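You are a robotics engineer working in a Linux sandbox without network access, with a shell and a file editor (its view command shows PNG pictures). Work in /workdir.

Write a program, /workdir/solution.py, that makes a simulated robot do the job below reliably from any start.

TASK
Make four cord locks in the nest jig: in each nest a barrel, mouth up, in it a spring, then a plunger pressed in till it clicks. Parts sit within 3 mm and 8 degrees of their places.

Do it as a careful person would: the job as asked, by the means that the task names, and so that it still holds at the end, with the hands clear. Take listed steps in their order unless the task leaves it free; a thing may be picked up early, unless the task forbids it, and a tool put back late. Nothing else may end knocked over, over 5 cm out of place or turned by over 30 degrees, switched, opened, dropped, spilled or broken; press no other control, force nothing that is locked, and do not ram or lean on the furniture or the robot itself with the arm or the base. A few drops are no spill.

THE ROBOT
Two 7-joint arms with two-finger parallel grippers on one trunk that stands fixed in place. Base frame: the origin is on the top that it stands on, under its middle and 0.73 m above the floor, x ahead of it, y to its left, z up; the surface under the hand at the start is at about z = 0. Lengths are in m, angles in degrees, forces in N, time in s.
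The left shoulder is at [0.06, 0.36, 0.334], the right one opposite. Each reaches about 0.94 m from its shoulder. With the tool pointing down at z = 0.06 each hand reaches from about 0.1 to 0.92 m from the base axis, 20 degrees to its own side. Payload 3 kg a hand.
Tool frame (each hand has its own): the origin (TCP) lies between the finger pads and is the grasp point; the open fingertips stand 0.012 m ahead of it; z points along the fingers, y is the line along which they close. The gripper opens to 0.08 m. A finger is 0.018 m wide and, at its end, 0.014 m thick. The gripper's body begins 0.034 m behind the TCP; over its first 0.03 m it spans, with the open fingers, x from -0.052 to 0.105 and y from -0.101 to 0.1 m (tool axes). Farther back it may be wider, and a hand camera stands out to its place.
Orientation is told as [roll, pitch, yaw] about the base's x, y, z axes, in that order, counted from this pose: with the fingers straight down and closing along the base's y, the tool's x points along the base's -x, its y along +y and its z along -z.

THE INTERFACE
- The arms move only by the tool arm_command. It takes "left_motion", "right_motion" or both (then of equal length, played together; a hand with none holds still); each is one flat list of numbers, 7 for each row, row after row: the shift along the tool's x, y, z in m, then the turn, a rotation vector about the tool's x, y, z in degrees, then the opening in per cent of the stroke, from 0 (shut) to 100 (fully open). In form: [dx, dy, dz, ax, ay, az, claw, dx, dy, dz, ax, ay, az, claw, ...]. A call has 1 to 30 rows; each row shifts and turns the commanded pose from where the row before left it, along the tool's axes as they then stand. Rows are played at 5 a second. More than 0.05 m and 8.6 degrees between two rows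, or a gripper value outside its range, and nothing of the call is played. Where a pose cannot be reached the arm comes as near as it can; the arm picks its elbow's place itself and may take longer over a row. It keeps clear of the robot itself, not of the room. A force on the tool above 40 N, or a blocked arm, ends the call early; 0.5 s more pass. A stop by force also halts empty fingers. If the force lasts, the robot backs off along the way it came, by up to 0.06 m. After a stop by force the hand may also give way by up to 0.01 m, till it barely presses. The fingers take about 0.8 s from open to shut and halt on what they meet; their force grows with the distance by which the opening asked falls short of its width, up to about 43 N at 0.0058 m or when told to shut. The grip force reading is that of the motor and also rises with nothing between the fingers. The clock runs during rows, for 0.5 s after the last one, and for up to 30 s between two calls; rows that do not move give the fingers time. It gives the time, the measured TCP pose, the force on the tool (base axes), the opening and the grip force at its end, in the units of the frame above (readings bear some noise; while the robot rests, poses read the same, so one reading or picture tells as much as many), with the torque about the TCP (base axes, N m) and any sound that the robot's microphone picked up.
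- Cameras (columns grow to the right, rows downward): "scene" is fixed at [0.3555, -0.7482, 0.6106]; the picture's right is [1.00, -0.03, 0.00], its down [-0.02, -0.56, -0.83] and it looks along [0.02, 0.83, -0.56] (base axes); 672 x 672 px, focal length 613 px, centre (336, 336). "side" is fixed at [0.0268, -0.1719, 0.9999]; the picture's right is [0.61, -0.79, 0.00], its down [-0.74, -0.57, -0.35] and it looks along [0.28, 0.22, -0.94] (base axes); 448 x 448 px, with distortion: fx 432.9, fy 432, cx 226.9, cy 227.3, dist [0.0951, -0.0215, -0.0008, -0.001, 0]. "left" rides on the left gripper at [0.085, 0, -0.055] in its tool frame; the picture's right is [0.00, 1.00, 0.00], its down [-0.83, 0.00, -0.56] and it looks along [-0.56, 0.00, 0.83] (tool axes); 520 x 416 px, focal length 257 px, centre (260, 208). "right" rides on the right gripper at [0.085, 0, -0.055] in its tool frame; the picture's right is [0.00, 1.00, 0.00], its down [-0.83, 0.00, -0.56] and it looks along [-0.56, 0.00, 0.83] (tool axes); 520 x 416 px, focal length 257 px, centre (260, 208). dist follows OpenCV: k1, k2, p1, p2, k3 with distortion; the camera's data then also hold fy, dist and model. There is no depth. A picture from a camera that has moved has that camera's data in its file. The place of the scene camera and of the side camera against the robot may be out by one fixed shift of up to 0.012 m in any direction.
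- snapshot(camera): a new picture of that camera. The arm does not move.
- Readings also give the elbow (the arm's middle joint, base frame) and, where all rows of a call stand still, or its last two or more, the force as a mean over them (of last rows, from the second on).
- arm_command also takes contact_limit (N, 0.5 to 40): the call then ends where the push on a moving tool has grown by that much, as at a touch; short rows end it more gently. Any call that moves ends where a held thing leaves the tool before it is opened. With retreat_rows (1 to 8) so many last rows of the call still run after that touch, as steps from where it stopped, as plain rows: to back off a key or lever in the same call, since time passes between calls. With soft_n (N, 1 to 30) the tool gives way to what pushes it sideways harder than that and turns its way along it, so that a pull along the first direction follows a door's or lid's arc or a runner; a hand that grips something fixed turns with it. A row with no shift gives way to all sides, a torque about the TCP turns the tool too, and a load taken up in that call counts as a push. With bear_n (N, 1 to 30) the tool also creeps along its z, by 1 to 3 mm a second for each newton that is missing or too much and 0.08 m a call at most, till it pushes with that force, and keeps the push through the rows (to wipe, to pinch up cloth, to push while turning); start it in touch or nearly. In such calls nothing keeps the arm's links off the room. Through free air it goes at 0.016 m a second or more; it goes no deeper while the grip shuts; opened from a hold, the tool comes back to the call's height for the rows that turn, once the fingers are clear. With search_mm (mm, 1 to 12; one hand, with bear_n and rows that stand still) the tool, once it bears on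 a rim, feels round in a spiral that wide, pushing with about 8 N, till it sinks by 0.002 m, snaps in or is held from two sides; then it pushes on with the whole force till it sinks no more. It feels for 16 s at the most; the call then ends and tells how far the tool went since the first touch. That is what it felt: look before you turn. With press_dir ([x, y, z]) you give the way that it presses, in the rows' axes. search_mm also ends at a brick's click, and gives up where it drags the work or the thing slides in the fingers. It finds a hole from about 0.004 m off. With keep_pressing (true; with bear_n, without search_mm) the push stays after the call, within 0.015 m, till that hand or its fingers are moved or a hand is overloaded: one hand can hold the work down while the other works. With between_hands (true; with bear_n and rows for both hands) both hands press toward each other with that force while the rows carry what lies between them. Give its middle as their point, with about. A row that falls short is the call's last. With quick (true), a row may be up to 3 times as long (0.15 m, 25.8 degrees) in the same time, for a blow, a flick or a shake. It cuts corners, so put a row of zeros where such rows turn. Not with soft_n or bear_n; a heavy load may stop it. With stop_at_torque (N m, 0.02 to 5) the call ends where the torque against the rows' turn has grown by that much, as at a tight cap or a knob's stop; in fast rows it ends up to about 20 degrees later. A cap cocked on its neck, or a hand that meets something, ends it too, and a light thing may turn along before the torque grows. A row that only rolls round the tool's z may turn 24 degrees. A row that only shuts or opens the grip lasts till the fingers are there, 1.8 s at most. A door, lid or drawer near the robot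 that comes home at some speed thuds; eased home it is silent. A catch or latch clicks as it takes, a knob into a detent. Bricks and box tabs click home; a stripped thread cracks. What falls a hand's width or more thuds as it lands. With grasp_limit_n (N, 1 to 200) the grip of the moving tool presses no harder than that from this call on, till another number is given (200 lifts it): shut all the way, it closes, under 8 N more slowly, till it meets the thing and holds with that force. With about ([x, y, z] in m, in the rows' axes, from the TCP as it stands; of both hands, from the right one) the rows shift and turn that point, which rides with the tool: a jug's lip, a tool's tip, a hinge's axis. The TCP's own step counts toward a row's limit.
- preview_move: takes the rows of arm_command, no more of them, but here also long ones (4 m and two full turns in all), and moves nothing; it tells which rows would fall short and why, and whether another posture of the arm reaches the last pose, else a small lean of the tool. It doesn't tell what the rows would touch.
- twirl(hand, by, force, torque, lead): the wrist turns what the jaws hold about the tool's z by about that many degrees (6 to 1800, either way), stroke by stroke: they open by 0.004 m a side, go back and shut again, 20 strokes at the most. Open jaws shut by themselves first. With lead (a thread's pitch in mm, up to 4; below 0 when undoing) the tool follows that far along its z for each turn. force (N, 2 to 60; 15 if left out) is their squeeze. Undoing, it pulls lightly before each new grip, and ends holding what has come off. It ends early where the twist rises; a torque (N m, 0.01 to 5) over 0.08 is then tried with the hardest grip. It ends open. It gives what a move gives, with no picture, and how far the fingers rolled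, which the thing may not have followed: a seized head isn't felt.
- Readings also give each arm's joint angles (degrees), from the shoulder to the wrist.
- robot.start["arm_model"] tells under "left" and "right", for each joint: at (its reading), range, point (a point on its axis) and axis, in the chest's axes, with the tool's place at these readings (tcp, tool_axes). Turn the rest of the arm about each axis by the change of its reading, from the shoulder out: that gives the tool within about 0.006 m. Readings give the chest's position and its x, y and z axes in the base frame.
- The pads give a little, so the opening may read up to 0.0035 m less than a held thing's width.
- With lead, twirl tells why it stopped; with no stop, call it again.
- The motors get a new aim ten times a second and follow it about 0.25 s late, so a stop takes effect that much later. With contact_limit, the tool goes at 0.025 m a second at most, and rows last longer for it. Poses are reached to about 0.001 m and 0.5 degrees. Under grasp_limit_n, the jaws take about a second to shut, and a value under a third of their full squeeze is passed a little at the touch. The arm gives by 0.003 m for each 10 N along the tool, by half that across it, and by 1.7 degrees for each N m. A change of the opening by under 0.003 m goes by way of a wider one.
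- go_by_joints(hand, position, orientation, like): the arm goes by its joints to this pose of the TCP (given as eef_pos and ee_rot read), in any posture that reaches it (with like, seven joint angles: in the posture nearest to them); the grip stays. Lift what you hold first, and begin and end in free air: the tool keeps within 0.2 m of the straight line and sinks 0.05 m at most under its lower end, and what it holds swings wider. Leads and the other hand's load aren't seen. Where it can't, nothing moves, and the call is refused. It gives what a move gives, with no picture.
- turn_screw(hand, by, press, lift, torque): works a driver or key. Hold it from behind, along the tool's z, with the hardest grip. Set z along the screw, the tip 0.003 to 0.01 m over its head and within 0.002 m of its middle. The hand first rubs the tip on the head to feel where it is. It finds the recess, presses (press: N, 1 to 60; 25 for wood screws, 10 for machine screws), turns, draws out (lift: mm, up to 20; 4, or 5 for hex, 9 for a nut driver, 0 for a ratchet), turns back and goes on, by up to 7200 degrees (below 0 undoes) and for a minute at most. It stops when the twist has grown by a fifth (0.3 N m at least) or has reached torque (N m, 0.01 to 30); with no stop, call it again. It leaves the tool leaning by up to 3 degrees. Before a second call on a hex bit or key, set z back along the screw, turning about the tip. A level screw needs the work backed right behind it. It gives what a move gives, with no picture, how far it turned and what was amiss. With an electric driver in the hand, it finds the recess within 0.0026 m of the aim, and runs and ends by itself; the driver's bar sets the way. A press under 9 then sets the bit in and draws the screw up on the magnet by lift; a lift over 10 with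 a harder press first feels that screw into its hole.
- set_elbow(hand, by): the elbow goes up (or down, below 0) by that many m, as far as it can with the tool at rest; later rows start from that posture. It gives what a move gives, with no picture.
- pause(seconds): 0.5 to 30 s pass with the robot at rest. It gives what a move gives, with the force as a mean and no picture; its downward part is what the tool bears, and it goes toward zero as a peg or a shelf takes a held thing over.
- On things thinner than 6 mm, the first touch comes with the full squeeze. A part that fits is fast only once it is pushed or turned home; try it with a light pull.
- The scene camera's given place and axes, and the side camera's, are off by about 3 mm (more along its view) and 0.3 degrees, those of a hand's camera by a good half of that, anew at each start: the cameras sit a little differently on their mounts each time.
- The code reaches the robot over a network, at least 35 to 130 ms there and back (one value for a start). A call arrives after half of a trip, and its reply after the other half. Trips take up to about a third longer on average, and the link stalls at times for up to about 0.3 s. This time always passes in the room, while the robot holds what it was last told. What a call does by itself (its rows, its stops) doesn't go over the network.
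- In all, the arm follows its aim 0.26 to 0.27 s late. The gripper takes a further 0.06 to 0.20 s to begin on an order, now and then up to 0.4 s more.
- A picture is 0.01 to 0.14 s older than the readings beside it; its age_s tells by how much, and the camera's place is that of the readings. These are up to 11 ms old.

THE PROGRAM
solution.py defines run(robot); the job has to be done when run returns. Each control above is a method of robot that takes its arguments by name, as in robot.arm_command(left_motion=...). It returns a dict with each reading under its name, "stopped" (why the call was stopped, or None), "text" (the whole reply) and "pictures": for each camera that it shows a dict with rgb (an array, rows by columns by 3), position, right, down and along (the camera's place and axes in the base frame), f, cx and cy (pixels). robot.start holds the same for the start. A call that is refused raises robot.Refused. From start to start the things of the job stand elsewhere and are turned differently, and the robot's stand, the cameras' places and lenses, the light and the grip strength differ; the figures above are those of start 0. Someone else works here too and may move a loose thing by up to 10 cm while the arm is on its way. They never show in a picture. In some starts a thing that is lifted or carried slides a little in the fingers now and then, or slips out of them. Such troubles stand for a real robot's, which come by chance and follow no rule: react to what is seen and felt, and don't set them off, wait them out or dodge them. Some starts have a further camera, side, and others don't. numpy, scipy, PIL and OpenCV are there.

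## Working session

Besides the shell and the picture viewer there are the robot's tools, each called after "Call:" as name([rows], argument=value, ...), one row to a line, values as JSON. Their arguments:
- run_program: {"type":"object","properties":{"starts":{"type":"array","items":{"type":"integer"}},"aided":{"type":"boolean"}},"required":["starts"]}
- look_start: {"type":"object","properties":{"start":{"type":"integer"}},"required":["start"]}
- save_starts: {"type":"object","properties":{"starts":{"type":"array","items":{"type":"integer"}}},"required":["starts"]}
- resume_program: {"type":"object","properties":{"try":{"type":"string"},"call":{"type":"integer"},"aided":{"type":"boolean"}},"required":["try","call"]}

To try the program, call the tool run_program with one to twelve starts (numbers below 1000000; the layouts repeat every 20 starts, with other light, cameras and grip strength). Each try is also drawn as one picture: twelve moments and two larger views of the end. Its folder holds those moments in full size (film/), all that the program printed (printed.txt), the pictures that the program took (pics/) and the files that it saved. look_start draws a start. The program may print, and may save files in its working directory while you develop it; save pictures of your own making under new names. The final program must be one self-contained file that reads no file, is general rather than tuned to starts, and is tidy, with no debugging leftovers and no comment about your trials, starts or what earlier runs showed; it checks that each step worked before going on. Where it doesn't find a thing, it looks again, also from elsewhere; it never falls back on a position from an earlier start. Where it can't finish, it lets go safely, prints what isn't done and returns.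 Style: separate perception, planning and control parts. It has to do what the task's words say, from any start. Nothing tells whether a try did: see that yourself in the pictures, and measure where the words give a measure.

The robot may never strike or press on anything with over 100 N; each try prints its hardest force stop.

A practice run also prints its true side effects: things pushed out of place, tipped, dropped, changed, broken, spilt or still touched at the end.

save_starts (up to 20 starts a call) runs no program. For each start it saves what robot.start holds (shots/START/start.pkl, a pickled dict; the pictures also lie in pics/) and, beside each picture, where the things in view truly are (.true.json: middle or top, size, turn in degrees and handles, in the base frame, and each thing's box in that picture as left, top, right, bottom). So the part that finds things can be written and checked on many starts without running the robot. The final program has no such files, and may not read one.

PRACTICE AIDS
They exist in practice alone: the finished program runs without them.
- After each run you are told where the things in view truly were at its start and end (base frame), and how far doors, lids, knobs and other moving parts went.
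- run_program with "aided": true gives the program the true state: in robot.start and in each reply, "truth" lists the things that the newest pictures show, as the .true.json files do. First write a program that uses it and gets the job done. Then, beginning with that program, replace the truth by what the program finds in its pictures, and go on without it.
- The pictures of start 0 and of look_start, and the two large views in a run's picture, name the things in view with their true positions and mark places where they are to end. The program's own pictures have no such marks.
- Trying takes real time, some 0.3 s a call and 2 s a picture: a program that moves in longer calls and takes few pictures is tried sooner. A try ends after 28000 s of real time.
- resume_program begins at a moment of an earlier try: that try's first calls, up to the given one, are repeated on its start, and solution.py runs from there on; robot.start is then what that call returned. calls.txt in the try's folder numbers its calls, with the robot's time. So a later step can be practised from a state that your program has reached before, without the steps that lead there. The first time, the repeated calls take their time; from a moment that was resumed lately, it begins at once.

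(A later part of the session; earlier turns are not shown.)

```bash
cd /workdir; grep -l "did not go in" runs/0[23]*/out.txt runs/0[23]*/printed.txt; for r in 032_start453 033_start461; do echo == $r; grep -B32 -A14 "did not go in" runs/$r/out.txt | cut -c1-210; done
```

```text
runs/032_start453/out.txt
runs/033_start461/out.txt
runs/023_start312/printed.txt
== 032_start453
   . 282 t483 l 1 x [-0.7  0.6 -0.1]  -> [307.5, 68.5, 43.2] [-0.1, 38.1, 29.9] F [0.5, 0.1, 0.5] w 25.2 
   . 283 shot 89 left
sag barrel 0.5
   . 284 t484 l 1 x [-5.2  0.   6.6] {'contact_limit': 3} -> [307.6, 67.9, 34.8] [-0.1, 38.1, 29.9] F [0.5, 0.6, 0.4] w 25.2 
RELEASE
   . 285 t485 l 1 x [0. 0. 0.]  -> [307.6, 68.0, 34.8] [-0.1, 38.1, 29.9] F [-0.2, 0.1, 0.1] w 33.1 
   . 286 t487 l 5 x [ 35.9  -0.6 -44.3]  -> [307.9, 68.7, 91.3] [-0.1, 38.0, 30.0] F [0.1, -0.3, 0.1] w 33.1 
   . 287 shot 90 left
   count 1 [0.305 0.067] 
LOCKS [1, 1, 1, 1]
   . 288 t492 l J [-4  0  4  0 -1 -1  1]  -> [124.8, -122.1, 108.1] [0.2, -20.0, 180.0] F [-1.2, -0.6, -0.3] w 33.1 
   . 289 shot 91 left
identify 1 spring [0.0493, -0.1219, 0.005] [0.947, -0.32, -0.0] tilt 90 q 0.75
identify 4 spring [0.0531, -0.1221, 0.007] [0.0, 0.0, 1.0] tilt 0 q 0.78
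plan ('left', 'lean', -33, 0.0055, 'put', [0.0, -33.0, 150.0], [0.304, -0.068, 0.011], 0, 6.6)
   . 290 t503 l 1 x [0. 0. 0.]  -> [124.9, -122.0, 107.9] [0.1, -20.0, -179.9] F [-0.2, 0.2, -0.3] w 18.2 
   . 291 t504 l J [-3  0  3  0 -1 -1  1]  -> [129.6, -122.6, 92.4] [0.2, -32.9, 179.8] F [0.5, -0.6, 0.6] w 18.2 
   . 292 shot 92 left
relocate 1 [-0.7 -0.3  0. ] 0.67
relocate 2 [-0.6 -0.4  0. ] 0.65
   . 293 t509 l 11 x [-25.4   0.4 100.8] {'contact_limit': 5} -> [54.8, -123.0, 19.9] [0.1, -32.9, 179.9] F [-0.1, -0.4, -0.1] w 18.2 
   . 294 t510 l 1 x [-1.5 -0.1  0.3]  -> [53.0, -122.9, 21.0] [0.2, -32.9, 179.9] F [-0.4, -0.4, -0.4] w 18.2 
   . 295 t512 l 1 x [0. 0. 0.] {'grasp_limit_n': 9} -> [53.0, -122.8, 20.9] [0.2, -32.9, 179.9] F [-0.6, -0.7, 0.6] w 8.9 
HELD spring [0.00748, -0.0, 0.0117] [-0.5432, 0.0029, -0.8396]
   . 296 t514 l 9 x [  26.8   -0.3 -101.1]  -> [130.7, -122.9, 92.4] [0.2, -32.9, 179.9] F [-0.3, 0.4, -0.2] w 8.9 
   . 297 t516 l J [-3  0  3  0 -1  0  1]  -> [304.9, -67.7, 91.6] [0.4, -33.0, 150.0] F [0.0, 0.7, 0.0] w 8.9 
   . 298 shot 93 left
   count None [ 0.304 -0.068] load
   . 299 t517 l 3 x [18.1  0.  27.7]  -> [305.1, -69.0, 58.2] [-0.1, -32.9, 150.2] F [-0.2, -0.2, 0.6] w 8.9 
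   . 300 shot 94 left
sag spring -0.7
   . 301 t518 l 1 x [5.4 0.  8.3] {'contact_limit': 3} -> [305.4, -69.0, 51.8] [0.1, -32.8, 150.1] F [-0.2, -0.1, -0.4] w 8.8 ["stopped in row 1 (left hand): the force on the tool changed by as much as was aske
Setback: the spring did not go in.
   . 302 t520 l 4 x [-22.   -0.  -33.7]  -> [304.1, -68.2, 91.9] [0.1, -32.8, 150.1] F [0.0, 1.1, -0.5] w 8.8 
   . 303 t523 l J [ 4  0 -4  0  0  0  0]  -> [303.8, 353.6, 92.0] [-0.1, -32.7, 135.0] F [0.1, 0.0, -0.2] w 8.8 
   . 304 t525 l 6 x [35.5  0.  54.6]  -> [304.3, 354.9, 27.3] [-0.1, -33.0, 135.1] F [0.2, 0.6, 0.1] w 8.8 
   . 305 t526 l 1 x [1.2 0.6 0.4]  -> [304.3, 353.5, 26.4] [-0.1, -33.0, 135.1] F [-0.1, -0.2, -0.6] w 8.8 
   . 306 t528 l 6 x [3.  0.  4.6] {'contact_limit': 3} -> [304.4, 352.5, 20.6] [-0.1, -32.9, 135.1] F [0.0, 0.1, 0.1] w 8.8 ["stopped in row 6 (left hand): the force on the tool changed by as much as was asked;
   . 307 t528 l 1 x [-0.4 -0.  -0.7]  -> [304.2, 352.8, 21.6] [-0.1, -32.9, 135.1] F [0.0, -0.6, -0.2] w 8.8 
RELEASE
   . 308 t530 l 1 x [0. 0. 0.]  -> [304.2, 352.8, 21.5] [-0.1, -32.9, 135.1] F [-0.2, -0.7, 1.0] w 17.1 
   . 309 t531 l 6 x [-39.1  -0.6 -58.8]  -> [304.1, 354.0, 92.9] [-0.1, -32.8, 135.1] F [0.8, 0.2, -0.1] w 17.1 
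   . 310 t536 l J [0 0 0 0 0 0 0]  -> [420.2, 519.5, 359.8] [0.2, -0.1, 0.0] F [0.6, 0.4, -0.1] w 17.1 
   . 311 t537 r 1 x [0. 0. 0.]  -> [419.7, -519.6, 359.8] [-0.1, 0.2, 0.0] F [-0.9, -0.7, 1.2] w 39.8 
   . 312 t542 r J [ 2  0 -2  0 -1  0  1]  -> [539.9, -440.2, 339.9] [0.1, 9.9, -179.9] F [0.9, -1.0, 0.2] w 39.8 
   . 313 shot 95 right
   . 314 t544 r J [ 2  0 -2  0 -1  0  1]  -> [539.4, -260.6, 339.6] [0.1, 9.9, 180.0] F [0.0, 0.2, -0.5] w 39.8 
== 033_start461
   . 445 t771 r 1 x [-2.1  0.   8. ] {'contact_limit': 3} -> [305.7, -165.2, 48.1] [0.0, 15.0, 44.9] F [0.2, -0.9, 0.5] w 9.3 
RELEASE
   . 446 t772 r 1 x [0. 0. 0.]  -> [305.6, -165.3, 47.8] [0.0, 15.0, 44.9] F [0.0, 0.2, -0.1] w 17.3 
   . 447 t773 r 4 x [ 11.4   0.9 -43.2]  -> [304.2, -164.9, 91.8] [0.0, 14.9, 44.9] F [0.3, 0.1, 0.5] w 17.3 
   . 448 shot 150 right
   count 2 [ 0.304 -0.167] 
LOCKS [2, 1, 1, 1]
   . 449 t775 r J [-4  0  3  0  0  0  0]  -> [405.1, -164.7, 92.2] [0.1, 0.3, 0.0] F [-0.7, -0.6, 0.3] w 17.3 
   . 450 shot 151 right
   . 451 t780 r J [-5  0  5  0 -1  0  1]  -> [383.8, -131.1, 100.0] [-0.1, 0.0, 140.1] F [-0.1, -1.4, -0.1] w 17.3 
   . 452 t781 r J [-3  0  3  0 -1  0  0]  -> [407.0, -166.0, 92.0] [-0.1, -0.1, 140.1] F [-0.2, 0.0, 0.4] w 17.3 
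   . 453 shot 152 right
identify 2 spring [0.4059, -0.1655, 0.007] [0.0, 0.0, 1.0] tilt 0 q 0.77
plan ('right', 'lean', 0, 0.0, 'put', [0.0, 0.0, 45.0], [0.304, -0.122, 0.011], 1, 2.9)
   . 454 t784 r 1 x [0. 0. 0.]  -> [406.8, -165.8, 92.2] [-0.1, 0.0, 140.0] F [-0.7, 0.0, 0.0] w 17.3 
   . 455 t785 r J [-5  0  5  0 -1  0  1]  -> [384.2, -130.6, 100.2] [-0.1, 0.1, 140.0] F [-1.2, 0.1, -0.5] w 17.3 
   . 456 t789 r J [ 2  0 -2  0  0  0  0]  -> [406.0, -164.6, 91.9] [-0.2, -0.2, 0.2] F [0.4, -0.1, 0.9] w 17.3 
   . 457 shot 153 right
relocate 1 [ 0.  -0.3  0. ] 0.81
relocate 3 [ 0.  -0.1  0. ] 0.79
   . 458 t792 r 8 x [ 0.  -0.1 72. ] {'contact_limit': 5} -> [406.6, -164.0, 20.0] [-0.2, -0.2, 0.3] F [-0.2, 0.6, -0.1] w 17.3 
   . 459 t793 r 1 x [ 0.3 -0.9  0.8]  -> [405.5, -164.8, 18.8] [-0.2, -0.2, 0.3] F [-0.2, -0.1, 0.0] w 17.3 
   . 460 t795 r 1 x [0. 0. 0.] {'grasp_limit_n': 9} -> [406.0, -165.3, 19.0] [-0.1, -0.2, 0.0] F [-0.4, -0.6, 1.3] w 9.1 
HELD spring [-9e-05, 0.0, 0.01201] [-0.0035, -0.0017, -1.0]
   . 461 t797 r 7 x [ -0.3   1.  -72.8]  -> [406.1, -164.9, 93.7] [-0.1, -0.2, 0.0] F [0.1, -0.2, -0.3] w 9.1 
   . 462 t798 r J [-8  0  8  0  0  0  0]  -> [303.9, -121.5, 92.3] [0.0, 0.0, 44.8] F [0.0, -0.4, -0.5] w 9.1 
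   . 463 shot 154 right
   count 1 [ 0.304 -0.122] load
   . 464 t800 r 3 x [ 0.1  0.  35. ]  -> [303.7, -121.5, 56.5] [-0.1, 0.0, 45.0] F [-1.2, -0.1, 0.7] w 9.1 
   . 465 shot 155 right
sag spring -1.0
   . 466 t801 r 1 x [ 0.   0.  10.9] {'contact_limit': 3} -> [304.3, -121.0, 50.2] [0.0, 0.0, 45.0] F [-0.4, 0.2, 1.6] w 9.2 ["stopped in row 1 (right hand): the force on the tool changed by as much as was aske
Setback: the spring did not go in.
   . 467 t803 r 4 x [ -0.1  -0.  -41.8]  -> [303.3, -121.7, 91.2] [0.0, -0.1, 45.0] F [0.6, 0.2, 0.7] w 9.2 
   . 468 t806 r J [-7  0  6  0 -1  0  1]  -> [195.8, -19.1, 91.8] [0.1, 0.0, 134.7] F [0.2, 0.6, 0.1] w 9.1 
   . 469 t808 r 6 x [ 0.  0. 67.]  -> [195.8, -18.3, 24.4] [0.1, 0.1, 134.7] F [0.2, -0.7, 0.6] w 9.1 
   . 470 t809 r 1 x [1.  0.5 0.3]  -> [196.2, -19.8, 24.7] [0.1, 0.0, 134.7] F [0.0, -0.5, -0.5] w 9.1 
   . 471 t811 r 6 x [0.  0.  5.5] {'contact_limit': 3} -> [196.7, -19.5, 19.5] [0.1, 0.0, 134.7] F [-0.2, -0.3, 1.4] w 9.1 ["stopped in row 6 (right hand): the force on the tool changed by as much as was asked;
   . 472 t812 r 1 x [ 0.   0.  -0.8]  -> [196.6, -20.4, 19.7] [0.1, 0.0, 134.7] F [0.3, -0.1, 0.3] w 9.1 
RELEASE
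   . 473 t813 r 1 x [0. 0. 0.]  -> [196.6, -20.2, 19.8] [0.1, 0.1, 135.0] F [0.0, 0.3, 0.3] w 17.1 
   . 474 t815 r 6 x [ -1.   -0.5 -71.7]  -> [196.0, -19.3, 91.5] [0.1, 0.0, 135.0] F [-0.1, 0.0, 0.0] w 17.1 
   . 475 t818 r J [ 1  0 -1  0  0  0  0]  -> [407.2, -158.5, 216.2] [0.2, 0.0, 67.4] F [0.2, 0.1, 0.5] w 17.1 
   . 476 t820 r J [ 1  0 -1  0  0  0  0]  -> [419.8, -519.2, 359.6] [-0.1, -0.1, 0.1] F [0.2, 0.0, 0.7] w 17.1 
   . 477 t821 r 1 x [0. 0. 0.]  -> [420.0, -519.1, 359.5] [-0.1, 0.0, 0.2] F [0.2, -0.6, -0.5] w 40.4 
   . 478 t826 r J [0 0 0 0 0 0 0]  -> [540.4, -439.5, 340.1] [0.0, 10.0, -179.9] F [0.1, -1.0, -0.3] w 40.4 
   . 479 shot 156 right
```

```bash
cd /workdir && cat src/*.py > solution.py && python dev/lint.py && cp solution.py v/solution_034.py && rm -rf v/src_034 && cp -r src v/src_034; grep -n "#" solution.py | grep -v "# ----\|# ====" | cut -c1-150; grep -n "open(\|truth\|pickle\|print(" solution.py
```

```text
once: []
2168 lines; >100: 0 >105: 0 >110: 0 100
19:# Geometry
86:    # Cross sections from the tip back: z, half width, inner face and outer face.
95:# Perception
809:            # Shiny things mirror the bench in their sides and show only their tops.
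812:        # A thing may lean out over its own foot.
820:    # Few views reach the tops of tall things, so these are widened and carried on to the rear.
824:    # The green press base carries thin rods.
827:    # The outermost cells stand for all that lies beyond them.
837:# A nest's stage is the number of parts in it, and one more once the plunger has clicked.
876:    # A barrel is round enough to rest in any attitude; the other parts seldom lean.
907:    # The barrel has some play, so the darkest of several places is taken to miss its bright rim.
946:# Planning
949:# Balls that cover the right arm when all its joints read zero: the joint that carries the ball,
950:# the joint from whose point it is measured, its offset and its radius. The left arm mirrors it.
1076:# The gripper's body, its flange, the block on its side, the last link with its two lugs,
1077:# and the camera with its stalk.
1109:# The robot's trunk: its foot, its neck, the bracket that juts out, and the pole.
1152:# Where a slide to a pose may begin: the height, how far back along a leaning tool, and the cost.
1678:# Control
115:def footprint(corners):
728:        flanges, block = (footprint(hull) for hull in jig.hulls())
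731:            self.heights[footprint(corners)] = FLAT_TOP
733:            floor = cv2.erode(np.uint8(footprint(flats["tray"])), disc(TRAY_RIM_WIDTH / CELL))
736:        nests = np.any([footprint(nest + (NEST_RADIUS - CELL) * RING) for nest in jig.nests()], 0)
740:            hollowed[footprint(flats["holder"])] = HOLDER_HOLE_FLOOR
763:    cluttered = (distance_to(clutter < 0.02) * CELL > 0.025) & ~footprint(0.14 * RING)
764:    votes *= (footprint(WORK_AREA) & ~cluttered)[cells_of(floor)]
1129:        heights = np.maximum(ground.heights, np.where(footprint(0.075 * RING), 0, trimmed))
1430:    taken = np.any([footprint(part.points) for part in parts] + [footprint(0.12 * RING)], 0)
2118:            print(f"Setback: {setback}.")
2163:        print("Not done: " + "; ".join(undone) + "." if undone else "All four cord locks are made.")
```

Call:
run_program(starts=[500,501,502,503,504,505,506,507,508,509,510,511])

```text
start 500: the program ran to its end; ended at 640 s after 436 calls; force stops 0; side effects: none; picture: runs/034_start500/film.png
truly, at the start (base frame, m): big ball barrel middle [0.164, -0.046, 0.012], turned 107.0 degrees; short steel spring middle [0.311, -0.174, 0.009], turned -14.0 degrees; big ball barrel middle [0.389, -0.036, 0.012], turned -152.0 degrees; short steel spring middle [0.236, 0.097, 0.003], turned -158.0 degrees; big ball barrel middle [0.255, -0.036, 0.012], turned -39.0 degrees; short steel spring middle [0.427, 0.07, 0.003], turned 121.0 degrees; big ball barrel middle [0.207, 0.052, 0.012], turned 166.0 degrees; short steel spring middle [0.145, -0.155, 0.003], turned -47.0 degrees; big plunger middle [0.182, -0.113, 0.01], turned -10.0 degrees; big plunger middle [0.385, -0.096, 0.01], turned 121.0 degrees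; big plunger middle [0.196, -0.223, 0.01], turned -63.0 degrees; big plunger middle [0.454, -0.23, 0.01], turned -85.0 degrees; set of cord locks leaflet middle [0.559, 0.074, 0.133], turned -89.0 degrees; short steel spring coils middle [0.427, 0.07, 0.01], slid to 0.0 (shut 0.0, open 0.007); red barrel tray middle [0.315, 0.195, 0.006], turned -90.0 degrees; spacer sleeve middle [0.375, -0.34, 0.038], turned 90.0 degrees
truly, at the end (base frame, m): big ball barrel middle [0.305, 0.023, 0.02], turned 138.0 degrees; big ball barrel middle [0.305, -0.067, 0.02], turned -152.0 degrees; big ball barrel middle [0.306, -0.022, 0.02], turned -84.0 degrees; short steel spring middle [0.305, 0.067, 0.014], turned -38.0 degrees; big ball barrel middle [0.306, 0.067, 0.02], turned -173.0 degrees; big plunger middle [0.306, -0.022, 0.033], turned 20.0 degrees; big plunger middle [0.305, -0.067, 0.033], turned 76.0 degrees; big plunger middle [0.305, 0.023, 0.033], turned -93.0 degrees; big plunger middle [0.306, 0.067, 0.033], turned -25.0 degrees; palm press leaflet middle [0.554, -0.54, 0.133], turned -90.0 degrees; spacer sleeve middle [0.375, -0.4, 0.038], turned 90.0 degrees; spacer sleeve middle [0.375, -0.34, 0.038], turned 90.0 degrees; steel ram middle [0.38, -0.755, 0.057], turned 90.0 degrees; black thumb nut middle [0.315, -0.395, 0.008], turned 90.0 degrees; green press bridge middle [0.315, -0.68, 0.012], turned 0.0 degrees; brass nest die middle [0.255, -0.405, 0.01], turned 90.0 degrees
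truly, parts that move: short steel spring coils slides from 0 (shut) to 7 (open) mm: 0 at the start, 0 to 0.5 on the way, 0.3 at the end
Setback: the barrel slipped out of the fingers.
All four cord locks are made.

start 501: the program ran to its end; ended at 522 s after 345 calls; force stops 0; side effects: none; picture: runs/034_start501/film.png
truly, at the start (base frame, m): big ball barrel middle [0.294, 0.137, 0.016], turned 79.0 degrees; short steel spring middle [0.388, -0.202, 0.003], turned -13.0 degrees; big ball barrel middle [0.398, 0.207, 0.012], turned 71.0 degrees; short steel spring middle [0.407, -0.166, 0.003], turned -143.0 degrees; big ball barrel middle [0.379, -0.119, 0.012], turned -19.0 degrees; big ball barrel middle [0.179, -0.014, 0.012], turned 45.0 degrees; short steel spring middle [0.409, -0.406, 0.003], turned 102.0 degrees; big plunger middle [0.201, -0.122, 0.01], turned 138.0 degrees; big plunger middle [0.257, -0.085, 0.01], turned 22.0 degrees; big plunger middle [0.206, -0.165, 0.01], turned -29.0 degrees; big plunger middle [0.407, -0.061, 0.01], turned -167.0 degrees; set of cord locks leaflet middle [0.587, -0.081, 0.133], turned -98.0 degrees; spacer sleeve middle [0.375, -0.44, 0.038], turned 90.0 degrees; short steel spring coils middle [0.409, -0.406, 0.01], slid to 0.0 (shut 0.0, open 0.007); short steel spring coils middle [0.388, -0.202, 0.01], slid to 0.0 (shut 0.0, open 0.007); spring and plunger holder middle [0.33, -0.295, 0.006], turned -90.0 degrees
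truly, at the end (base frame, m): big ball barrel middle [0.305, -0.033, 0.02], turned 74.0 degrees; big ball barrel middle [0.305, -0.122, 0.02], turned -5.0 degrees; big ball barrel middle [0.305, -0.168, 0.02], turned 29.0 degrees; big ball barrel middle [0.305, -0.078, 0.02], turned 75.0 degrees; short steel spring middle [0.305, -0.032, 0.014], turned 164.0 degrees; big plunger middle [0.305, -0.122, 0.033], turned 152.0 degrees; big plunger middle [0.305, -0.168, 0.033], turned -25.0 degrees; big plunger middle [0.305, -0.078, 0.033], turned -14.0 degrees; big plunger middle [0.305, -0.033, 0.033], turned 148.0 degrees; spacer sleeve middle [0.375, -0.5, 0.038], turned 90.0 degrees; palm press leaflet middle [0.554, -0.64, 0.133], turned -90.0 degrees; spacer sleeve middle [0.375, -0.44, 0.038], turned 90.0 degrees; yellow inlet funnel middle [0.335, 0.66, 0.031], turned 90.0 degrees; black thumb nut middle [0.315, -0.495, 0.008], turned 90.0 degrees; funnel and spout holder middle [0.335, 0.59, 0.009], turned -90.0 degrees; brass nest die middle [0.255, -0.505, 0.01], turned 90.0 degrees
truly, parts that move: short steel spring coils slides from 0 (shut) to 7 (open) mm: 0 at the start, 0 to 0.5 on the way, 0.3 at the end
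All four cord locks are made.

start 502: the program ran to its end; ended at 537 s after 343 calls; force stops 0; side effects: none; picture: runs/034_start502/film.png
truly, at the start (base frame, m): big ball barrel middle [0.405, -0.027, 0.012], turned -136.0 degrees; big ball barrel middle [0.176, 0.151, 0.012], turned 128.0 degrees; short steel spring middle [0.22, -0.235, 0.003], turned 152.0 degrees; big ball barrel middle [0.235, 0.053, 0.012], turned -145.0 degrees; big ball barrel middle [0.412, 0.101, 0.012], turned -135.0 degrees; big plunger middle [0.407, 0.042, 0.01], turned 105.0 degrees; big plunger middle [0.555, -0.163, 0.01], turned 9.0 degrees; big plunger middle [0.168, -0.126, 0.01], turned -172.0 degrees; big plunger middle [0.424, -0.241, 0.01], turned 48.0 degrees; set of cord locks leaflet middle [0.547, 0.102, 0.133], turned -89.0 degrees; palm press leaflet middle [0.554, -0.49, 0.133], turned -90.0 degrees; spacer sleeve middle [0.375, -0.35, 0.038], turned 90.0 degrees; spacer sleeve middle [0.375, -0.29, 0.038], turned 90.0 degrees; black thumb nut middle [0.315, -0.345, 0.008], turned 90.0 degrees; black thumb nut middle [0.27, -0.29, 0.008], turned 90.0 degrees; spring and plunger holder middle [0.33, -0.145, 0.006], turned -90.0 degrees
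truly, at the end (base frame, m): big ball barrel middle [0.305, 0.072, 0.02], turned -77.0 degrees; big ball barrel middle [0.305, 0.118, 0.02], turned 98.0 degrees; big ball barrel middle [0.306, -0.017, 0.02], turned -156.0 degrees; big ball barrel middle [0.305, 0.028, 0.02], turned -73.0 degrees; big plunger middle [0.306, -0.017, 0.033], turned 60.0 degrees; big plunger middle [0.305, 0.118, 0.033], turned 40.0 degrees; big plunger middle [0.305, 0.028, 0.033], turned -127.0 degrees; big plunger middle [0.305, 0.072, 0.033], turned 108.0 degrees; palm press leaflet middle [0.554, -0.49, 0.133], turned -90.0 degrees; steel ram middle [0.38, -0.705, 0.057], turned 90.0 degrees; spacer sleeve middle [0.375, -0.35, 0.038], turned 90.0 degrees; green press bridge middle [0.315, -0.63, 0.012], turned 0.0 degrees; ram holder middle [0.38, -0.705, 0.019], turned -90.0 degrees; spacer sleeve middle [0.375, -0.29, 0.038], turned 90.0 degrees; black thumb nut middle [0.315, -0.345, 0.008], turned 90.0 degrees; brass nest die middle [0.255, -0.355, 0.01], turned 90.0 degrees
truly, parts that move: short steel spring coils slides from 0 (shut) to 7 (open) mm: 0 at the start, 0 to 0.5 on the way, 0.3 at the end
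All four cord locks are made.

start 503: the program ran to its end; ended at 502 s after 338 calls; force stops 0; side effects: none; picture: runs/034_start503/film.png
truly, at the start (base frame, m): big ball barrel middle [0.186, -0.104, 0.012], turned -74.0 degrees; big ball barrel middle [0.102, 0.129, 0.012], turned -176.0 degrees; short steel spring middle [0.2, -0.051, 0.003], turned -124.0 degrees; big ball barrel middle [0.283, 0.324, 0.012], turned -21.0 degrees; short steel spring middle [0.19, 0.053, 0.003], turned 102.0 degrees; big ball barrel middle [0.32, 0.275, 0.012], turned -85.0 degrees; short steel spring middle [0.211, -0.302, 0.003], turned 115.0 degrees; big plunger middle [0.346, 0.055, 0.01], turned -36.0 degrees; big plunger middle [0.386, 0.002, 0.01], turned 42.0 degrees; big plunger middle [0.346, -0.057, 0.01], turned -127.0 degrees; big plunger middle [0.326, 0.103, 0.01], turned -7.0 degrees; set of cord locks leaflet middle [0.529, -0.043, 0.133], turned -90.0 degrees; palm press leaflet middle [0.504, -0.54, 0.133], turned -90.0 degrees; spacer sleeve middle [0.325, -0.34, 0.038], turned 90.0 degrees; red barrel tray middle [0.265, 0.195, 0.006], turned -90.0 degrees
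truly, at the end (base frame, m): big ball barrel middle [0.256, -0.068, 0.02], turned -61.0 degrees; big ball barrel middle [0.255, 0.068, 0.02], turned -131.0 degrees; big ball barrel middle [0.255, -0.022, 0.02], turned 26.0 degrees; big ball barrel middle [0.255, 0.023, 0.02], turned -69.0 degrees; short steel spring middle [0.255, 0.067, 0.014], turned 86.0 degrees; big plunger middle [0.256, -0.068, 0.033], turned -37.0 degrees; big plunger middle [0.255, 0.068, 0.033], turned 102.0 degrees; big plunger middle [0.255, -0.022, 0.033], turned -81.0 degrees; big plunger middle [0.255, 0.023, 0.033], turned 8.0 degrees; palm press leaflet middle [0.504, -0.54, 0.133], turned -90.0 degrees; spacer sleeve middle [0.325, -0.4, 0.038], turned 90.0 degrees; spacer sleeve middle [0.325, -0.34, 0.038], turned 90.0 degrees; steel ram middle [0.33, -0.755, 0.057], turned 90.0 degrees; black thumb nut middle [0.265, -0.395, 0.008], turned 90.0 degrees; funnel and spout holder middle [0.285, 0.69, 0.009], turned -90.0 degrees; green press bridge middle [0.265, -0.68, 0.012], turned 0.0 degrees
truly, parts that move: short steel spring coils slides from 0 (shut) to 7 (open) mm: 0 at the start, 0 to 0.5 on the way, 0.3 at the end
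All four cord locks are made.

start 504: the program ran to its end; ended at 672 s after 434 calls; force stops 0; side effects: none; picture: runs/034_start504/film.png
truly, at the start (base frame, m): big ball barrel middle [0.239, 0.103, 0.016], turned 159.0 degrees; short steel spring middle [0.265, -0.358, 0.003], turned -177.0 degrees; big ball barrel middle [0.43, 0.127, 0.012], turned -91.0 degrees; big ball barrel middle [0.086, 0.046, 0.012], turned -16.0 degrees; short steel spring middle [0.149, -0.279, 0.003], turned 151.0 degrees; big ball barrel middle [0.062, 0.125, 0.012], turned -25.0 degrees; big plunger middle [0.126, -0.154, 0.01], turned 59.0 degrees; big plunger middle [0.191, -0.049, 0.01], turned -63.0 degrees; big plunger middle [0.303, -0.107, 0.01], turned -82.0 degrees; big plunger middle [0.098, -0.087, 0.01], turned -168.0 degrees; set of cord locks leaflet middle [0.501, -0.12, 0.133], turned -86.0 degrees; short steel spring coils middle [0.358, -0.005, 0.01], slid to 0.0 (shut 0.0, open 0.007)
truly, at the end (base frame, m): big ball barrel middle [0.255, 0.017, 0.02], turned 175.0 degrees; big ball barrel middle [0.255, -0.118, 0.02], turned -105.0 degrees; big ball barrel middle [0.255, -0.072, 0.02], turned 42.0 degrees; big ball barrel middle [0.256, -0.028, 0.02], turned 8.0 degrees; big plunger middle [0.256, -0.028, 0.033], turned -136.0 degrees; big plunger middle [0.255, -0.118, 0.033], turned -19.0 degrees; big plunger middle [0.255, 0.017, 0.033], turned -141.0 degrees; big plunger middle [0.255, -0.072, 0.033], turned 163.0 degrees; palm press leaflet middle [0.504, -0.59, 0.133], turned -90.0 degrees; spacer sleeve middle [0.325, -0.45, 0.038], turned 90.0 degrees; spacer sleeve middle [0.325, -0.39, 0.038], turned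 90.0 degrees; black thumb nut middle [0.265, -0.445, 0.008], turned 90.0 degrees; funnel and spout holder middle [0.285, 0.64, 0.009], turned -90.0 degrees; yellow inlet funnel middle [0.285, 0.71, 0.031], turned 90.0 degrees; brass nest die middle [0.205, -0.455, 0.01], turned 90.0 degrees; steel ram middle [0.33, -0.805, 0.057], turned 90.0 degrees
truly, parts that move: short steel spring coils slides from 0 (shut) to 7 (open) mm: 0 at the start, 0 to 0.5 on the way, 0.3 at the end
Setback: the plunger has slid in the fingers.
All four cord locks are made.

start 505: the program ran to its end; ended at 737 s after 487 calls; force stops 0; side effects: none; picture: runs/034_start505/film.png
truly, at the start (base frame, m): big ball barrel middle [0.152, -0.024, 0.012], turned 50.0 degrees; short steel spring middle [0.193, -0.213, 0.003], turned -34.0 degrees; big ball barrel middle [0.195, 0.097, 0.012], turned 114.0 degrees; big ball barrel middle [0.34, 0.342, 0.012], turned 49.0 degrees; big ball barrel middle [0.365, 0.025, 0.012], turned -179.0 degrees; big plunger middle [0.376, 0.117, 0.01], turned -1.0 degrees; big plunger middle [0.206, 0.036, 0.01], turned 118.0 degrees; big plunger middle [0.349, 0.068, 0.01], turned 45.0 degrees; big plunger middle [0.229, 0.103, 0.01], turned 97.0 degrees; set of cord locks leaflet middle [0.593, 0.063, 0.133], turned -80.0 degrees; spacer sleeve middle [0.375, -0.29, 0.038], turned 90.0 degrees; short steel spring coils middle [0.374, -0.079, 0.01], slid to 0.0 (shut 0.0, open 0.007); red barrel tray middle [0.315, 0.245, 0.006], turned -90.0 degrees; spacer sleeve middle [0.375, -0.35, 0.038], turned 90.0 degrees; spring and plunger holder middle [0.33, -0.145, 0.006], turned -90.0 degrees; short steel spring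 coils middle [0.397, 0.065, 0.01], slid to 0.0 (shut 0.0, open 0.007)
truly, at the end (base frame, m): big ball barrel middle [0.305, 0.073, 0.02], turned 2.0 degrees; big ball barrel middle [0.305, 0.028, 0.02], turned 171.0 degrees; big ball barrel middle [0.305, 0.118, 0.02], turned -41.0 degrees; big ball barrel middle [0.305, -0.017, 0.02], turned -164.0 degrees; big plunger middle [0.305, 0.028, 0.033], turned -76.0 degrees; big plunger middle [0.305, -0.017, 0.033], turned 148.0 degrees; big plunger middle [0.305, 0.118, 0.033], turned -14.0 degrees; big plunger middle [0.305, 0.073, 0.033], turned 30.0 degrees; palm press leaflet middle [0.554, -0.49, 0.133], turned -90.0 degrees; steel ram middle [0.38, -0.705, 0.057], turned 90.0 degrees; spacer sleeve middle [0.375, -0.35, 0.038], turned 90.0 degrees; green press bridge middle [0.315, -0.63, 0.012], turned 0.0 degrees; ram holder middle [0.38, -0.705, 0.019], turned -90.0 degrees; spacer sleeve middle [0.375, -0.29, 0.038], turned 90.0 degrees; black thumb nut middle [0.315, -0.345, 0.008], turned 90.0 degrees; brass nest die middle [0.255, -0.355, 0.01], turned 90.0 degrees
truly, parts that move: short steel spring coils slides from 0 (shut) to 7 (open) mm: 0 at the start, 0 to 0.5 on the way, 0.3 at the end
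Setback: the nest does not look as it was left.
All four cord locks are made.

start 506: the program ran to its end; ended at 627 s after 438 calls; force stops 0; side effects: none; picture: runs/034_start506/film.png
truly, at the start (base frame, m): big ball barrel middle [0.393, 0.039, 0.012], turned 167.0 degrees; short steel spring middle [0.175, -0.109, 0.003], turned -158.0 degrees; big ball barrel middle [0.181, 0.076, 0.012], turned -119.0 degrees; short steel spring middle [0.177, -0.174, 0.003], turned -20.0 degrees; big ball barrel middle [0.451, 0.211, 0.012], turned -43.0 degrees; short steel spring middle [0.406, -0.122, 0.003], turned -54.0 degrees; big ball barrel middle [0.376, 0.087, 0.012], turned -176.0 degrees; short steel spring middle [0.384, -0.071, 0.003], turned 25.0 degrees; big plunger middle [0.135, -0.088, 0.01], turned -176.0 degrees; big plunger middle [0.122, -0.014, 0.01], turned 28.0 degrees; big plunger middle [0.411, -0.292, 0.01], turned 120.0 degrees; big plunger middle [0.207, -0.033, 0.01], turned 21.0 degrees; set of cord locks leaflet middle [0.569, -0.047, 0.133], turned -96.0 degrees; short steel spring coils middle [0.406, -0.122, 0.01], slid to 0.0 (shut 0.0, open 0.007); spacer sleeve middle [0.375, -0.34, 0.038], turned 90.0 degrees; short steel spring coils middle [0.384, -0.071, 0.01], slid to 0.0 (shut 0.0, open 0.007)
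truly, at the end (base frame, m): big ball barrel middle [0.306, -0.068, 0.02], turned -165.0 degrees; big ball barrel middle [0.305, 0.068, 0.02], turned -91.0 degrees; big ball barrel middle [0.305, 0.022, 0.02], turned -110.0 degrees; big ball barrel middle [0.305, -0.023, 0.02], turned -115.0 degrees; big plunger middle [0.305, 0.022, 0.033], turned -131.0 degrees; big plunger middle [0.305, -0.023, 0.033], turned 73.0 degrees; big plunger middle [0.305, 0.068, 0.033], turned 180.0 degrees; big plunger middle [0.306, -0.068, 0.033], turned 65.0 degrees; palm press leaflet middle [0.554, -0.54, 0.133], turned -90.0 degrees; spacer sleeve middle [0.375, -0.4, 0.038], turned 90.0 degrees; spacer sleeve middle [0.375, -0.34, 0.038], turned 90.0 degrees; steel ram middle [0.38, -0.755, 0.057], turned 90.0 degrees; black thumb nut middle [0.315, -0.395, 0.008], turned 90.0 degrees; green press bridge middle [0.315, -0.68, 0.012], turned 0.0 degrees; brass nest die middle [0.255, -0.405, 0.01], turned 90.0 degrees; ram holder middle [0.38, -0.755, 0.019], turned -90.0 degrees
truly, parts that move: short steel spring coils slides from 0 (shut) to 7 (open) mm: 0 at the start, 0 to 0.5 on the way, 0.3 at the end
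Setback: the fingers did not close on the barrel.
All four cord locks are made.

start 507: the program ran to its end; ended at 556 s after 363 calls; force stops 0; side effects: none; picture: runs/034_start507/film.png
truly, at the start (base frame, m): big ball barrel middle [0.23, 0.035, 0.012], turned -110.0 degrees; big ball barrel middle [0.409, -0.01, 0.012], turned 86.0 degrees; big ball barrel middle [0.384, 0.284, 0.012], turned 24.0 degrees; big ball barrel middle [0.213, -0.034, 0.012], turned 130.0 degrees; big plunger middle [0.374, -0.083, 0.01], turned 27.0 degrees; big plunger middle [0.404, 0.038, 0.01], turned -78.0 degrees; big plunger middle [0.131, -0.255, 0.01], turned -143.0 degrees; big plunger middle [0.483, -0.233, 0.01], turned 74.0 degrees; spacer sleeve middle [0.375, -0.34, 0.038], turned 90.0 degrees; set of cord locks leaflet middle [0.585, 0.025, 0.133], turned -101.0 degrees; spacer sleeve middle [0.375, -0.4, 0.038], turned 90.0 degrees; short steel spring coils middle [0.376, -0.27, 0.01], slid to 0.0 (shut 0.0, open 0.007); black thumb nut middle [0.315, -0.395, 0.008], turned 90.0 degrees; spring and plunger holder middle [0.33, -0.195, 0.006], turned -90.0 degrees; black thumb nut middle [0.27, -0.34, 0.008], turned 90.0 degrees; palm press leaflet middle [0.554, -0.54, 0.133], turned -90.0 degrees
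truly, at the end (base frame, m): big ball barrel middle [0.306, -0.067, 0.02], turned -125.0 degrees; big ball barrel middle [0.305, 0.023, 0.02], turned 85.0 degrees; big ball barrel middle [0.305, 0.068, 0.02], turned -99.0 degrees; big ball barrel middle [0.305, -0.023, 0.02], turned 71.0 degrees; big plunger middle [0.306, -0.067, 0.033], turned -2.0 degrees; big plunger middle [0.305, -0.023, 0.033], turned -123.0 degrees; big plunger middle [0.305, 0.068, 0.033], turned -143.0 degrees; big plunger middle [0.305, 0.023, 0.033], turned 83.0 degrees; palm press leaflet middle [0.554, -0.54, 0.133], turned -90.0 degrees; spacer sleeve middle [0.375, -0.4, 0.038], turned 90.0 degrees; spacer sleeve middle [0.375, -0.34, 0.038], turned 90.0 degrees; steel ram middle [0.38, -0.755, 0.057], turned 90.0 degrees; black thumb nut middle [0.315, -0.395, 0.008], turned 90.0 degrees; green press bridge middle [0.315, -0.68, 0.012], turned 0.0 degrees; brass nest die middle [0.255, -0.405, 0.01], turned 90.0 degrees; ram holder middle [0.38, -0.755, 0.019], turned -90.0 degrees
truly, parts that move: short steel spring coils slides from 0 (shut) to 7 (open) mm: 0 at the start, 0 to 0.5 on the way, 0.3 at the end
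All four cord locks are made.

start 508: the program ran to its end; ended at 901 s after 561 calls; force stops 0; side effects: none; picture: runs/034_start508/film.png
truly, at the start (base frame, m): big ball barrel middle [0.49, 0.279, 0.012], turned -34.0 degrees; short steel spring middle [0.146, -0.155, 0.003], turned -54.0 degrees; big ball barrel middle [0.35, -0.109, 0.012], turned 124.0 degrees; big ball barrel middle [0.112, 0.229, 0.012], turned 28.0 degrees; short steel spring middle [0.372, -0.059, 0.003], turned 96.0 degrees; big ball barrel middle [0.178, 0.073, 0.012], turned 66.0 degrees; big plunger middle [0.241, -0.003, 0.01], turned -117.0 degrees; big plunger middle [0.192, 0.014, 0.01], turned 69.0 degrees; big plunger middle [0.183, -0.037, 0.01], turned -41.0 degrees; big plunger middle [0.158, -0.084, 0.01], turned 26.0 degrees; set of cord locks leaflet middle [0.591, -0.011, 0.133], turned -88.0 degrees; short steel spring coils middle [0.372, -0.059, 0.01], slid to 0.0 (shut 0.0, open 0.007); short steel spring coils middle [0.382, -0.004, 0.01], slid to 0.0 (shut 0.0, open 0.007); spacer sleeve middle [0.375, -0.34, 0.038], turned 90.0 degrees; spring and plunger holder middle [0.33, -0.195, 0.006], turned -90.0 degrees; red barrel tray middle [0.315, 0.195, 0.006], turned -90.0 degrees
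truly, at the end (base frame, m): big ball barrel middle [0.305, 0.022, 0.02], turned -87.0 degrees; short steel spring middle [0.306, 0.067, 0.014], turned -116.0 degrees; big ball barrel middle [0.305, -0.068, 0.02], turned 133.0 degrees; big ball barrel middle [0.305, 0.067, 0.02], turned 103.0 degrees; short steel spring middle [0.304, -0.068, 0.014], turned 114.0 degrees; big ball barrel middle [0.306, -0.023, 0.02], turned 45.0 degrees; big plunger middle [0.305, -0.068, 0.033], turned -71.0 degrees; big plunger middle [0.306, -0.023, 0.033], turned 99.0 degrees; big plunger middle [0.305, 0.022, 0.033], turned 135.0 degrees; big plunger middle [0.305, 0.067, 0.033], turned -47.0 degrees; palm press leaflet middle [0.554, -0.54, 0.133], turned -90.0 degrees; spacer sleeve middle [0.375, -0.4, 0.038], turned 90.0 degrees; spacer sleeve middle [0.375, -0.34, 0.038], turned 90.0 degrees; steel ram middle [0.38, -0.755, 0.057], turned 90.0 degrees; black thumb nut middle [0.315, -0.395, 0.008], turned 90.0 degrees; funnel and spout holder middle [0.335, 0.69, 0.009], turned -90.0 degrees
truly, parts that move: short steel spring coils slides from 0 (shut) to 7 (open) mm: 0 at the start, 0 to 0.5 on the way, 0.3 at the end
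Setback: the barrel slipped out of the fingers.
Setback: the plunger has slid in the fingers.
Setback: the plunger is not where it was seen.
All four cord locks are made.

start 509: the program ran to its end; ended at 603 s after 379 calls; force stops 0; side effects: none; picture: runs/034_start509/film.png
truly, at the start (base frame, m): big ball barrel middle [0.073, 0.16, 0.012], turned 63.0 degrees; big ball barrel middle [0.364, 0.054, 0.012], turned -106.0 degrees; big ball barrel middle [0.309, 0.305, 0.012], turned 31.0 degrees; big ball barrel middle [0.152, 0.045, 0.012], turned -71.0 degrees; short steel spring middle [0.373, -0.102, 0.003], turned -147.0 degrees; big plunger middle [0.323, -0.008, 0.01], turned 29.0 degrees; big plunger middle [0.185, -0.037, 0.01], turned -58.0 degrees; big plunger middle [0.113, -0.124, 0.01], turned 40.0 degrees; big plunger middle [0.268, -0.295, 0.01], turned -96.0 degrees; set of cord locks leaflet middle [0.533, -0.011, 0.133], turned -88.0 degrees; short steel spring coils middle [0.373, -0.102, 0.01], slid to 0.0 (shut 0.0, open 0.007); red barrel tray middle [0.265, 0.195, 0.006], turned -90.0 degrees; funnel and spout holder middle [0.285, 0.69, 0.009], turned -90.0 degrees
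truly, at the end (base frame, m): big ball barrel middle [0.255, 0.067, 0.02], turned 121.0 degrees; big ball barrel middle [0.254, -0.022, 0.02], turned -49.0 degrees; big ball barrel middle [0.255, 0.022, 0.02], turned -31.0 degrees; big ball barrel middle [0.254, -0.068, 0.02], turned -42.0 degrees; big plunger middle [0.254, -0.068, 0.033], turned -16.0 degrees; big plunger middle [0.254, -0.022, 0.033], turned -13.0 degrees; big plunger middle [0.255, 0.067, 0.033], turned -20.0 degrees; big plunger middle [0.255, 0.022, 0.033], turned 98.0 degrees; palm press leaflet middle [0.504, -0.54, 0.133], turned -90.0 degrees; spacer sleeve middle [0.325, -0.4, 0.038], turned 90.0 degrees; spacer sleeve middle [0.325, -0.34, 0.038], turned 90.0 degrees; steel ram middle [0.33, -0.755, 0.057], turned 90.0 degrees; black thumb nut middle [0.265, -0.395, 0.008], turned 90.0 degrees; funnel and spout holder middle [0.285, 0.69, 0.009], turned -90.0 degrees; green press bridge middle [0.265, -0.68, 0.012], turned 0.0 degrees; ram holder middle [0.33, -0.755, 0.019], turned -90.0 degrees
truly, parts that move: short steel spring coils slides from 0 (shut) to 7 (open) mm: 0 at the start, 0 to 0.5 on the way, 0.3 at the end
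All four cord locks are made.

start 510: the program ran to its end; ended at 657 s after 439 calls; force stops 0; side effects: none; picture: runs/034_start510/film.png
truly, at the start (base frame, m): big ball barrel middle [0.174, -0.122, 0.012], turned -146.0 degrees; big ball barrel middle [0.387, 0.063, 0.012], turned 40.0 degrees; short steel spring middle [0.433, -0.165, 0.003], turned 148.0 degrees; big ball barrel middle [0.352, 0.319, 0.012], turned 67.0 degrees; big ball barrel middle [0.38, 0.271, 0.012], turned -163.0 degrees; short steel spring middle [0.278, -0.268, 0.003], turned 20.0 degrees; big plunger middle [0.233, 0.004, 0.01], turned -64.0 degrees; big plunger middle [0.389, -0.29, 0.01], turned -45.0 degrees; big plunger middle [0.235, -0.063, 0.01], turned -170.0 degrees; big plunger middle [0.356, -0.115, 0.01], turned 168.0 degrees; set of cord locks leaflet middle [0.568, 0.111, 0.133], turned -75.0 degrees; spacer sleeve middle [0.375, -0.34, 0.038], turned 90.0 degrees; spacer sleeve middle [0.375, -0.4, 0.038], turned 90.0 degrees; short steel spring coils middle [0.433, -0.165, 0.01], slid to 0.0 (shut 0.0, open 0.007); short steel spring coils middle [0.397, 0.11, 0.01], slid to 0.0 (shut 0.0, open 0.007); spring and plunger holder middle [0.33, -0.195, 0.006], turned -90.0 degrees
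truly, at the end (base frame, m): big ball barrel middle [0.305, -0.022, 0.02], turned -114.0 degrees; short steel spring middle [0.305, 0.069, 0.014], turned -73.0 degrees; big ball barrel middle [0.306, -0.067, 0.02], turned 11.0 degrees; big ball barrel middle [0.305, 0.068, 0.02], turned -40.0 degrees; big ball barrel middle [0.305, 0.023, 0.02], turned 108.0 degrees; big plunger middle [0.306, -0.067, 0.033], turned -48.0 degrees; big plunger middle [0.305, 0.068, 0.033], turned 105.0 degrees; big plunger middle [0.305, -0.022, 0.033], turned -126.0 degrees; big plunger middle [0.305, 0.023, 0.033], turned 124.0 degrees; palm press leaflet middle [0.554, -0.54, 0.133], turned -90.0 degrees; spacer sleeve middle [0.375, -0.4, 0.038], turned 90.0 degrees; spacer sleeve middle [0.375, -0.34, 0.038], turned 90.0 degrees; steel ram middle [0.38, -0.755, 0.057], turned 90.0 degrees; black thumb nut middle [0.315, -0.395, 0.008], turned 90.0 degrees; funnel and spout holder middle [0.335, 0.69, 0.009], turned -90.0 degrees; green press bridge middle [0.315, -0.68, 0.012], turned 0.0 degrees
truly, parts that move: short steel spring coils slides from 0 (shut) to 7 (open) mm: 0 at the start, 0 to 0.5 on the way, 0.3 at the end
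Setback: the barrel is not where it was seen.
All four cord locks are made.

start 511: the program ran to its end; ended at 2789 s after 1601 calls; force stops 0; side effects: none; picture: runs/034_start511/film.png
truly, at the start (base frame, m): big ball barrel middle [0.24, -0.059, 0.012], turned 9.0 degrees; big ball barrel middle [0.149, -0.063, 0.012], turned 143.0 degrees; big ball barrel middle [0.214, 0.006, 0.012], turned 11.0 degrees; big ball barrel middle [0.235, 0.217, 0.016], turned -115.0 degrees; short steel spring middle [0.363, -0.083, 0.003], turned -154.0 degrees; big plunger middle [0.198, -0.207, 0.01], turned 177.0 degrees; big plunger middle [0.399, 0.086, 0.01], turned -20.0 degrees; big plunger middle [0.396, -0.016, 0.01], turned -54.0 degrees; big plunger middle [0.157, -0.24, 0.01], turned -148.0 degrees; set of cord locks leaflet middle [0.562, 0.012, 0.133], turned -96.0 degrees; red barrel tray middle [0.221, 0.214, 0.006], turned -75.0 degrees; short steel spring coils middle [0.363, -0.083, 0.01], slid to 0.0 (shut 0.0, open 0.007)
truly, at the end (base frame, m): big ball barrel middle [0.305, -0.023, 0.02], turned 51.0 degrees; big ball barrel middle [0.304, 0.023, 0.02], turned 158.0 degrees; big ball barrel middle [0.305, -0.068, 0.02], turned 11.0 degrees; big ball barrel middle [0.305, 0.068, 0.02], turned -39.0 degrees; short steel spring middle [0.305, -0.022, 0.014], turned -134.0 degrees; big plunger middle [0.304, 0.023, 0.033], turned 148.0 degrees; big plunger middle [0.305, -0.023, 0.033], turned -80.0 degrees; big plunger middle [0.305, -0.068, 0.033], turned -84.0 degrees; big plunger middle [0.113, -0.268, 0.01], turned -149.0 degrees; palm press leaflet middle [0.554, -0.54, 0.133], turned -90.0 degrees; spacer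 sleeve middle [0.375, -0.4, 0.038], turned 90.0 degrees; spacer sleeve middle [0.375, -0.34, 0.038], turned 90.0 degrees; steel ram middle [0.38, -0.755, 0.057], turned 90.0 degrees; black thumb nut middle [0.315, -0.395, 0.008], turned 90.0 degrees; funnel and spout holder middle [0.335, 0.69, 0.009], turned -90.0 degrees; green press bridge middle [0.315, -0.68, 0.012], turned 0.0 degrees
truly, parts that move: short steel spring coils slides from 0 (shut) to 7 (open) mm: 0 at the start, 0 to 0.5 on the way, 0.3 at the end
Setback: the fingers did not close on the plunger.
Setback: no way was found to take the plunger.
Setback: no way was found to take the plunger.
Setback: no way was found to take the plunger.
Setback: no way was found to take the plunger.
Setback: no way was found to take the plunger.
Setback: no way was found to take the plunger.
Setback: no way was found to look at the plunger.
Setback: no way was found to take the plunger.
Setback: no way was found to take the plunger.
Setback: no way was found to take the plunger.
Setback: no way was found to take the plunger.
Not done: nest 4 has no plunger.
```

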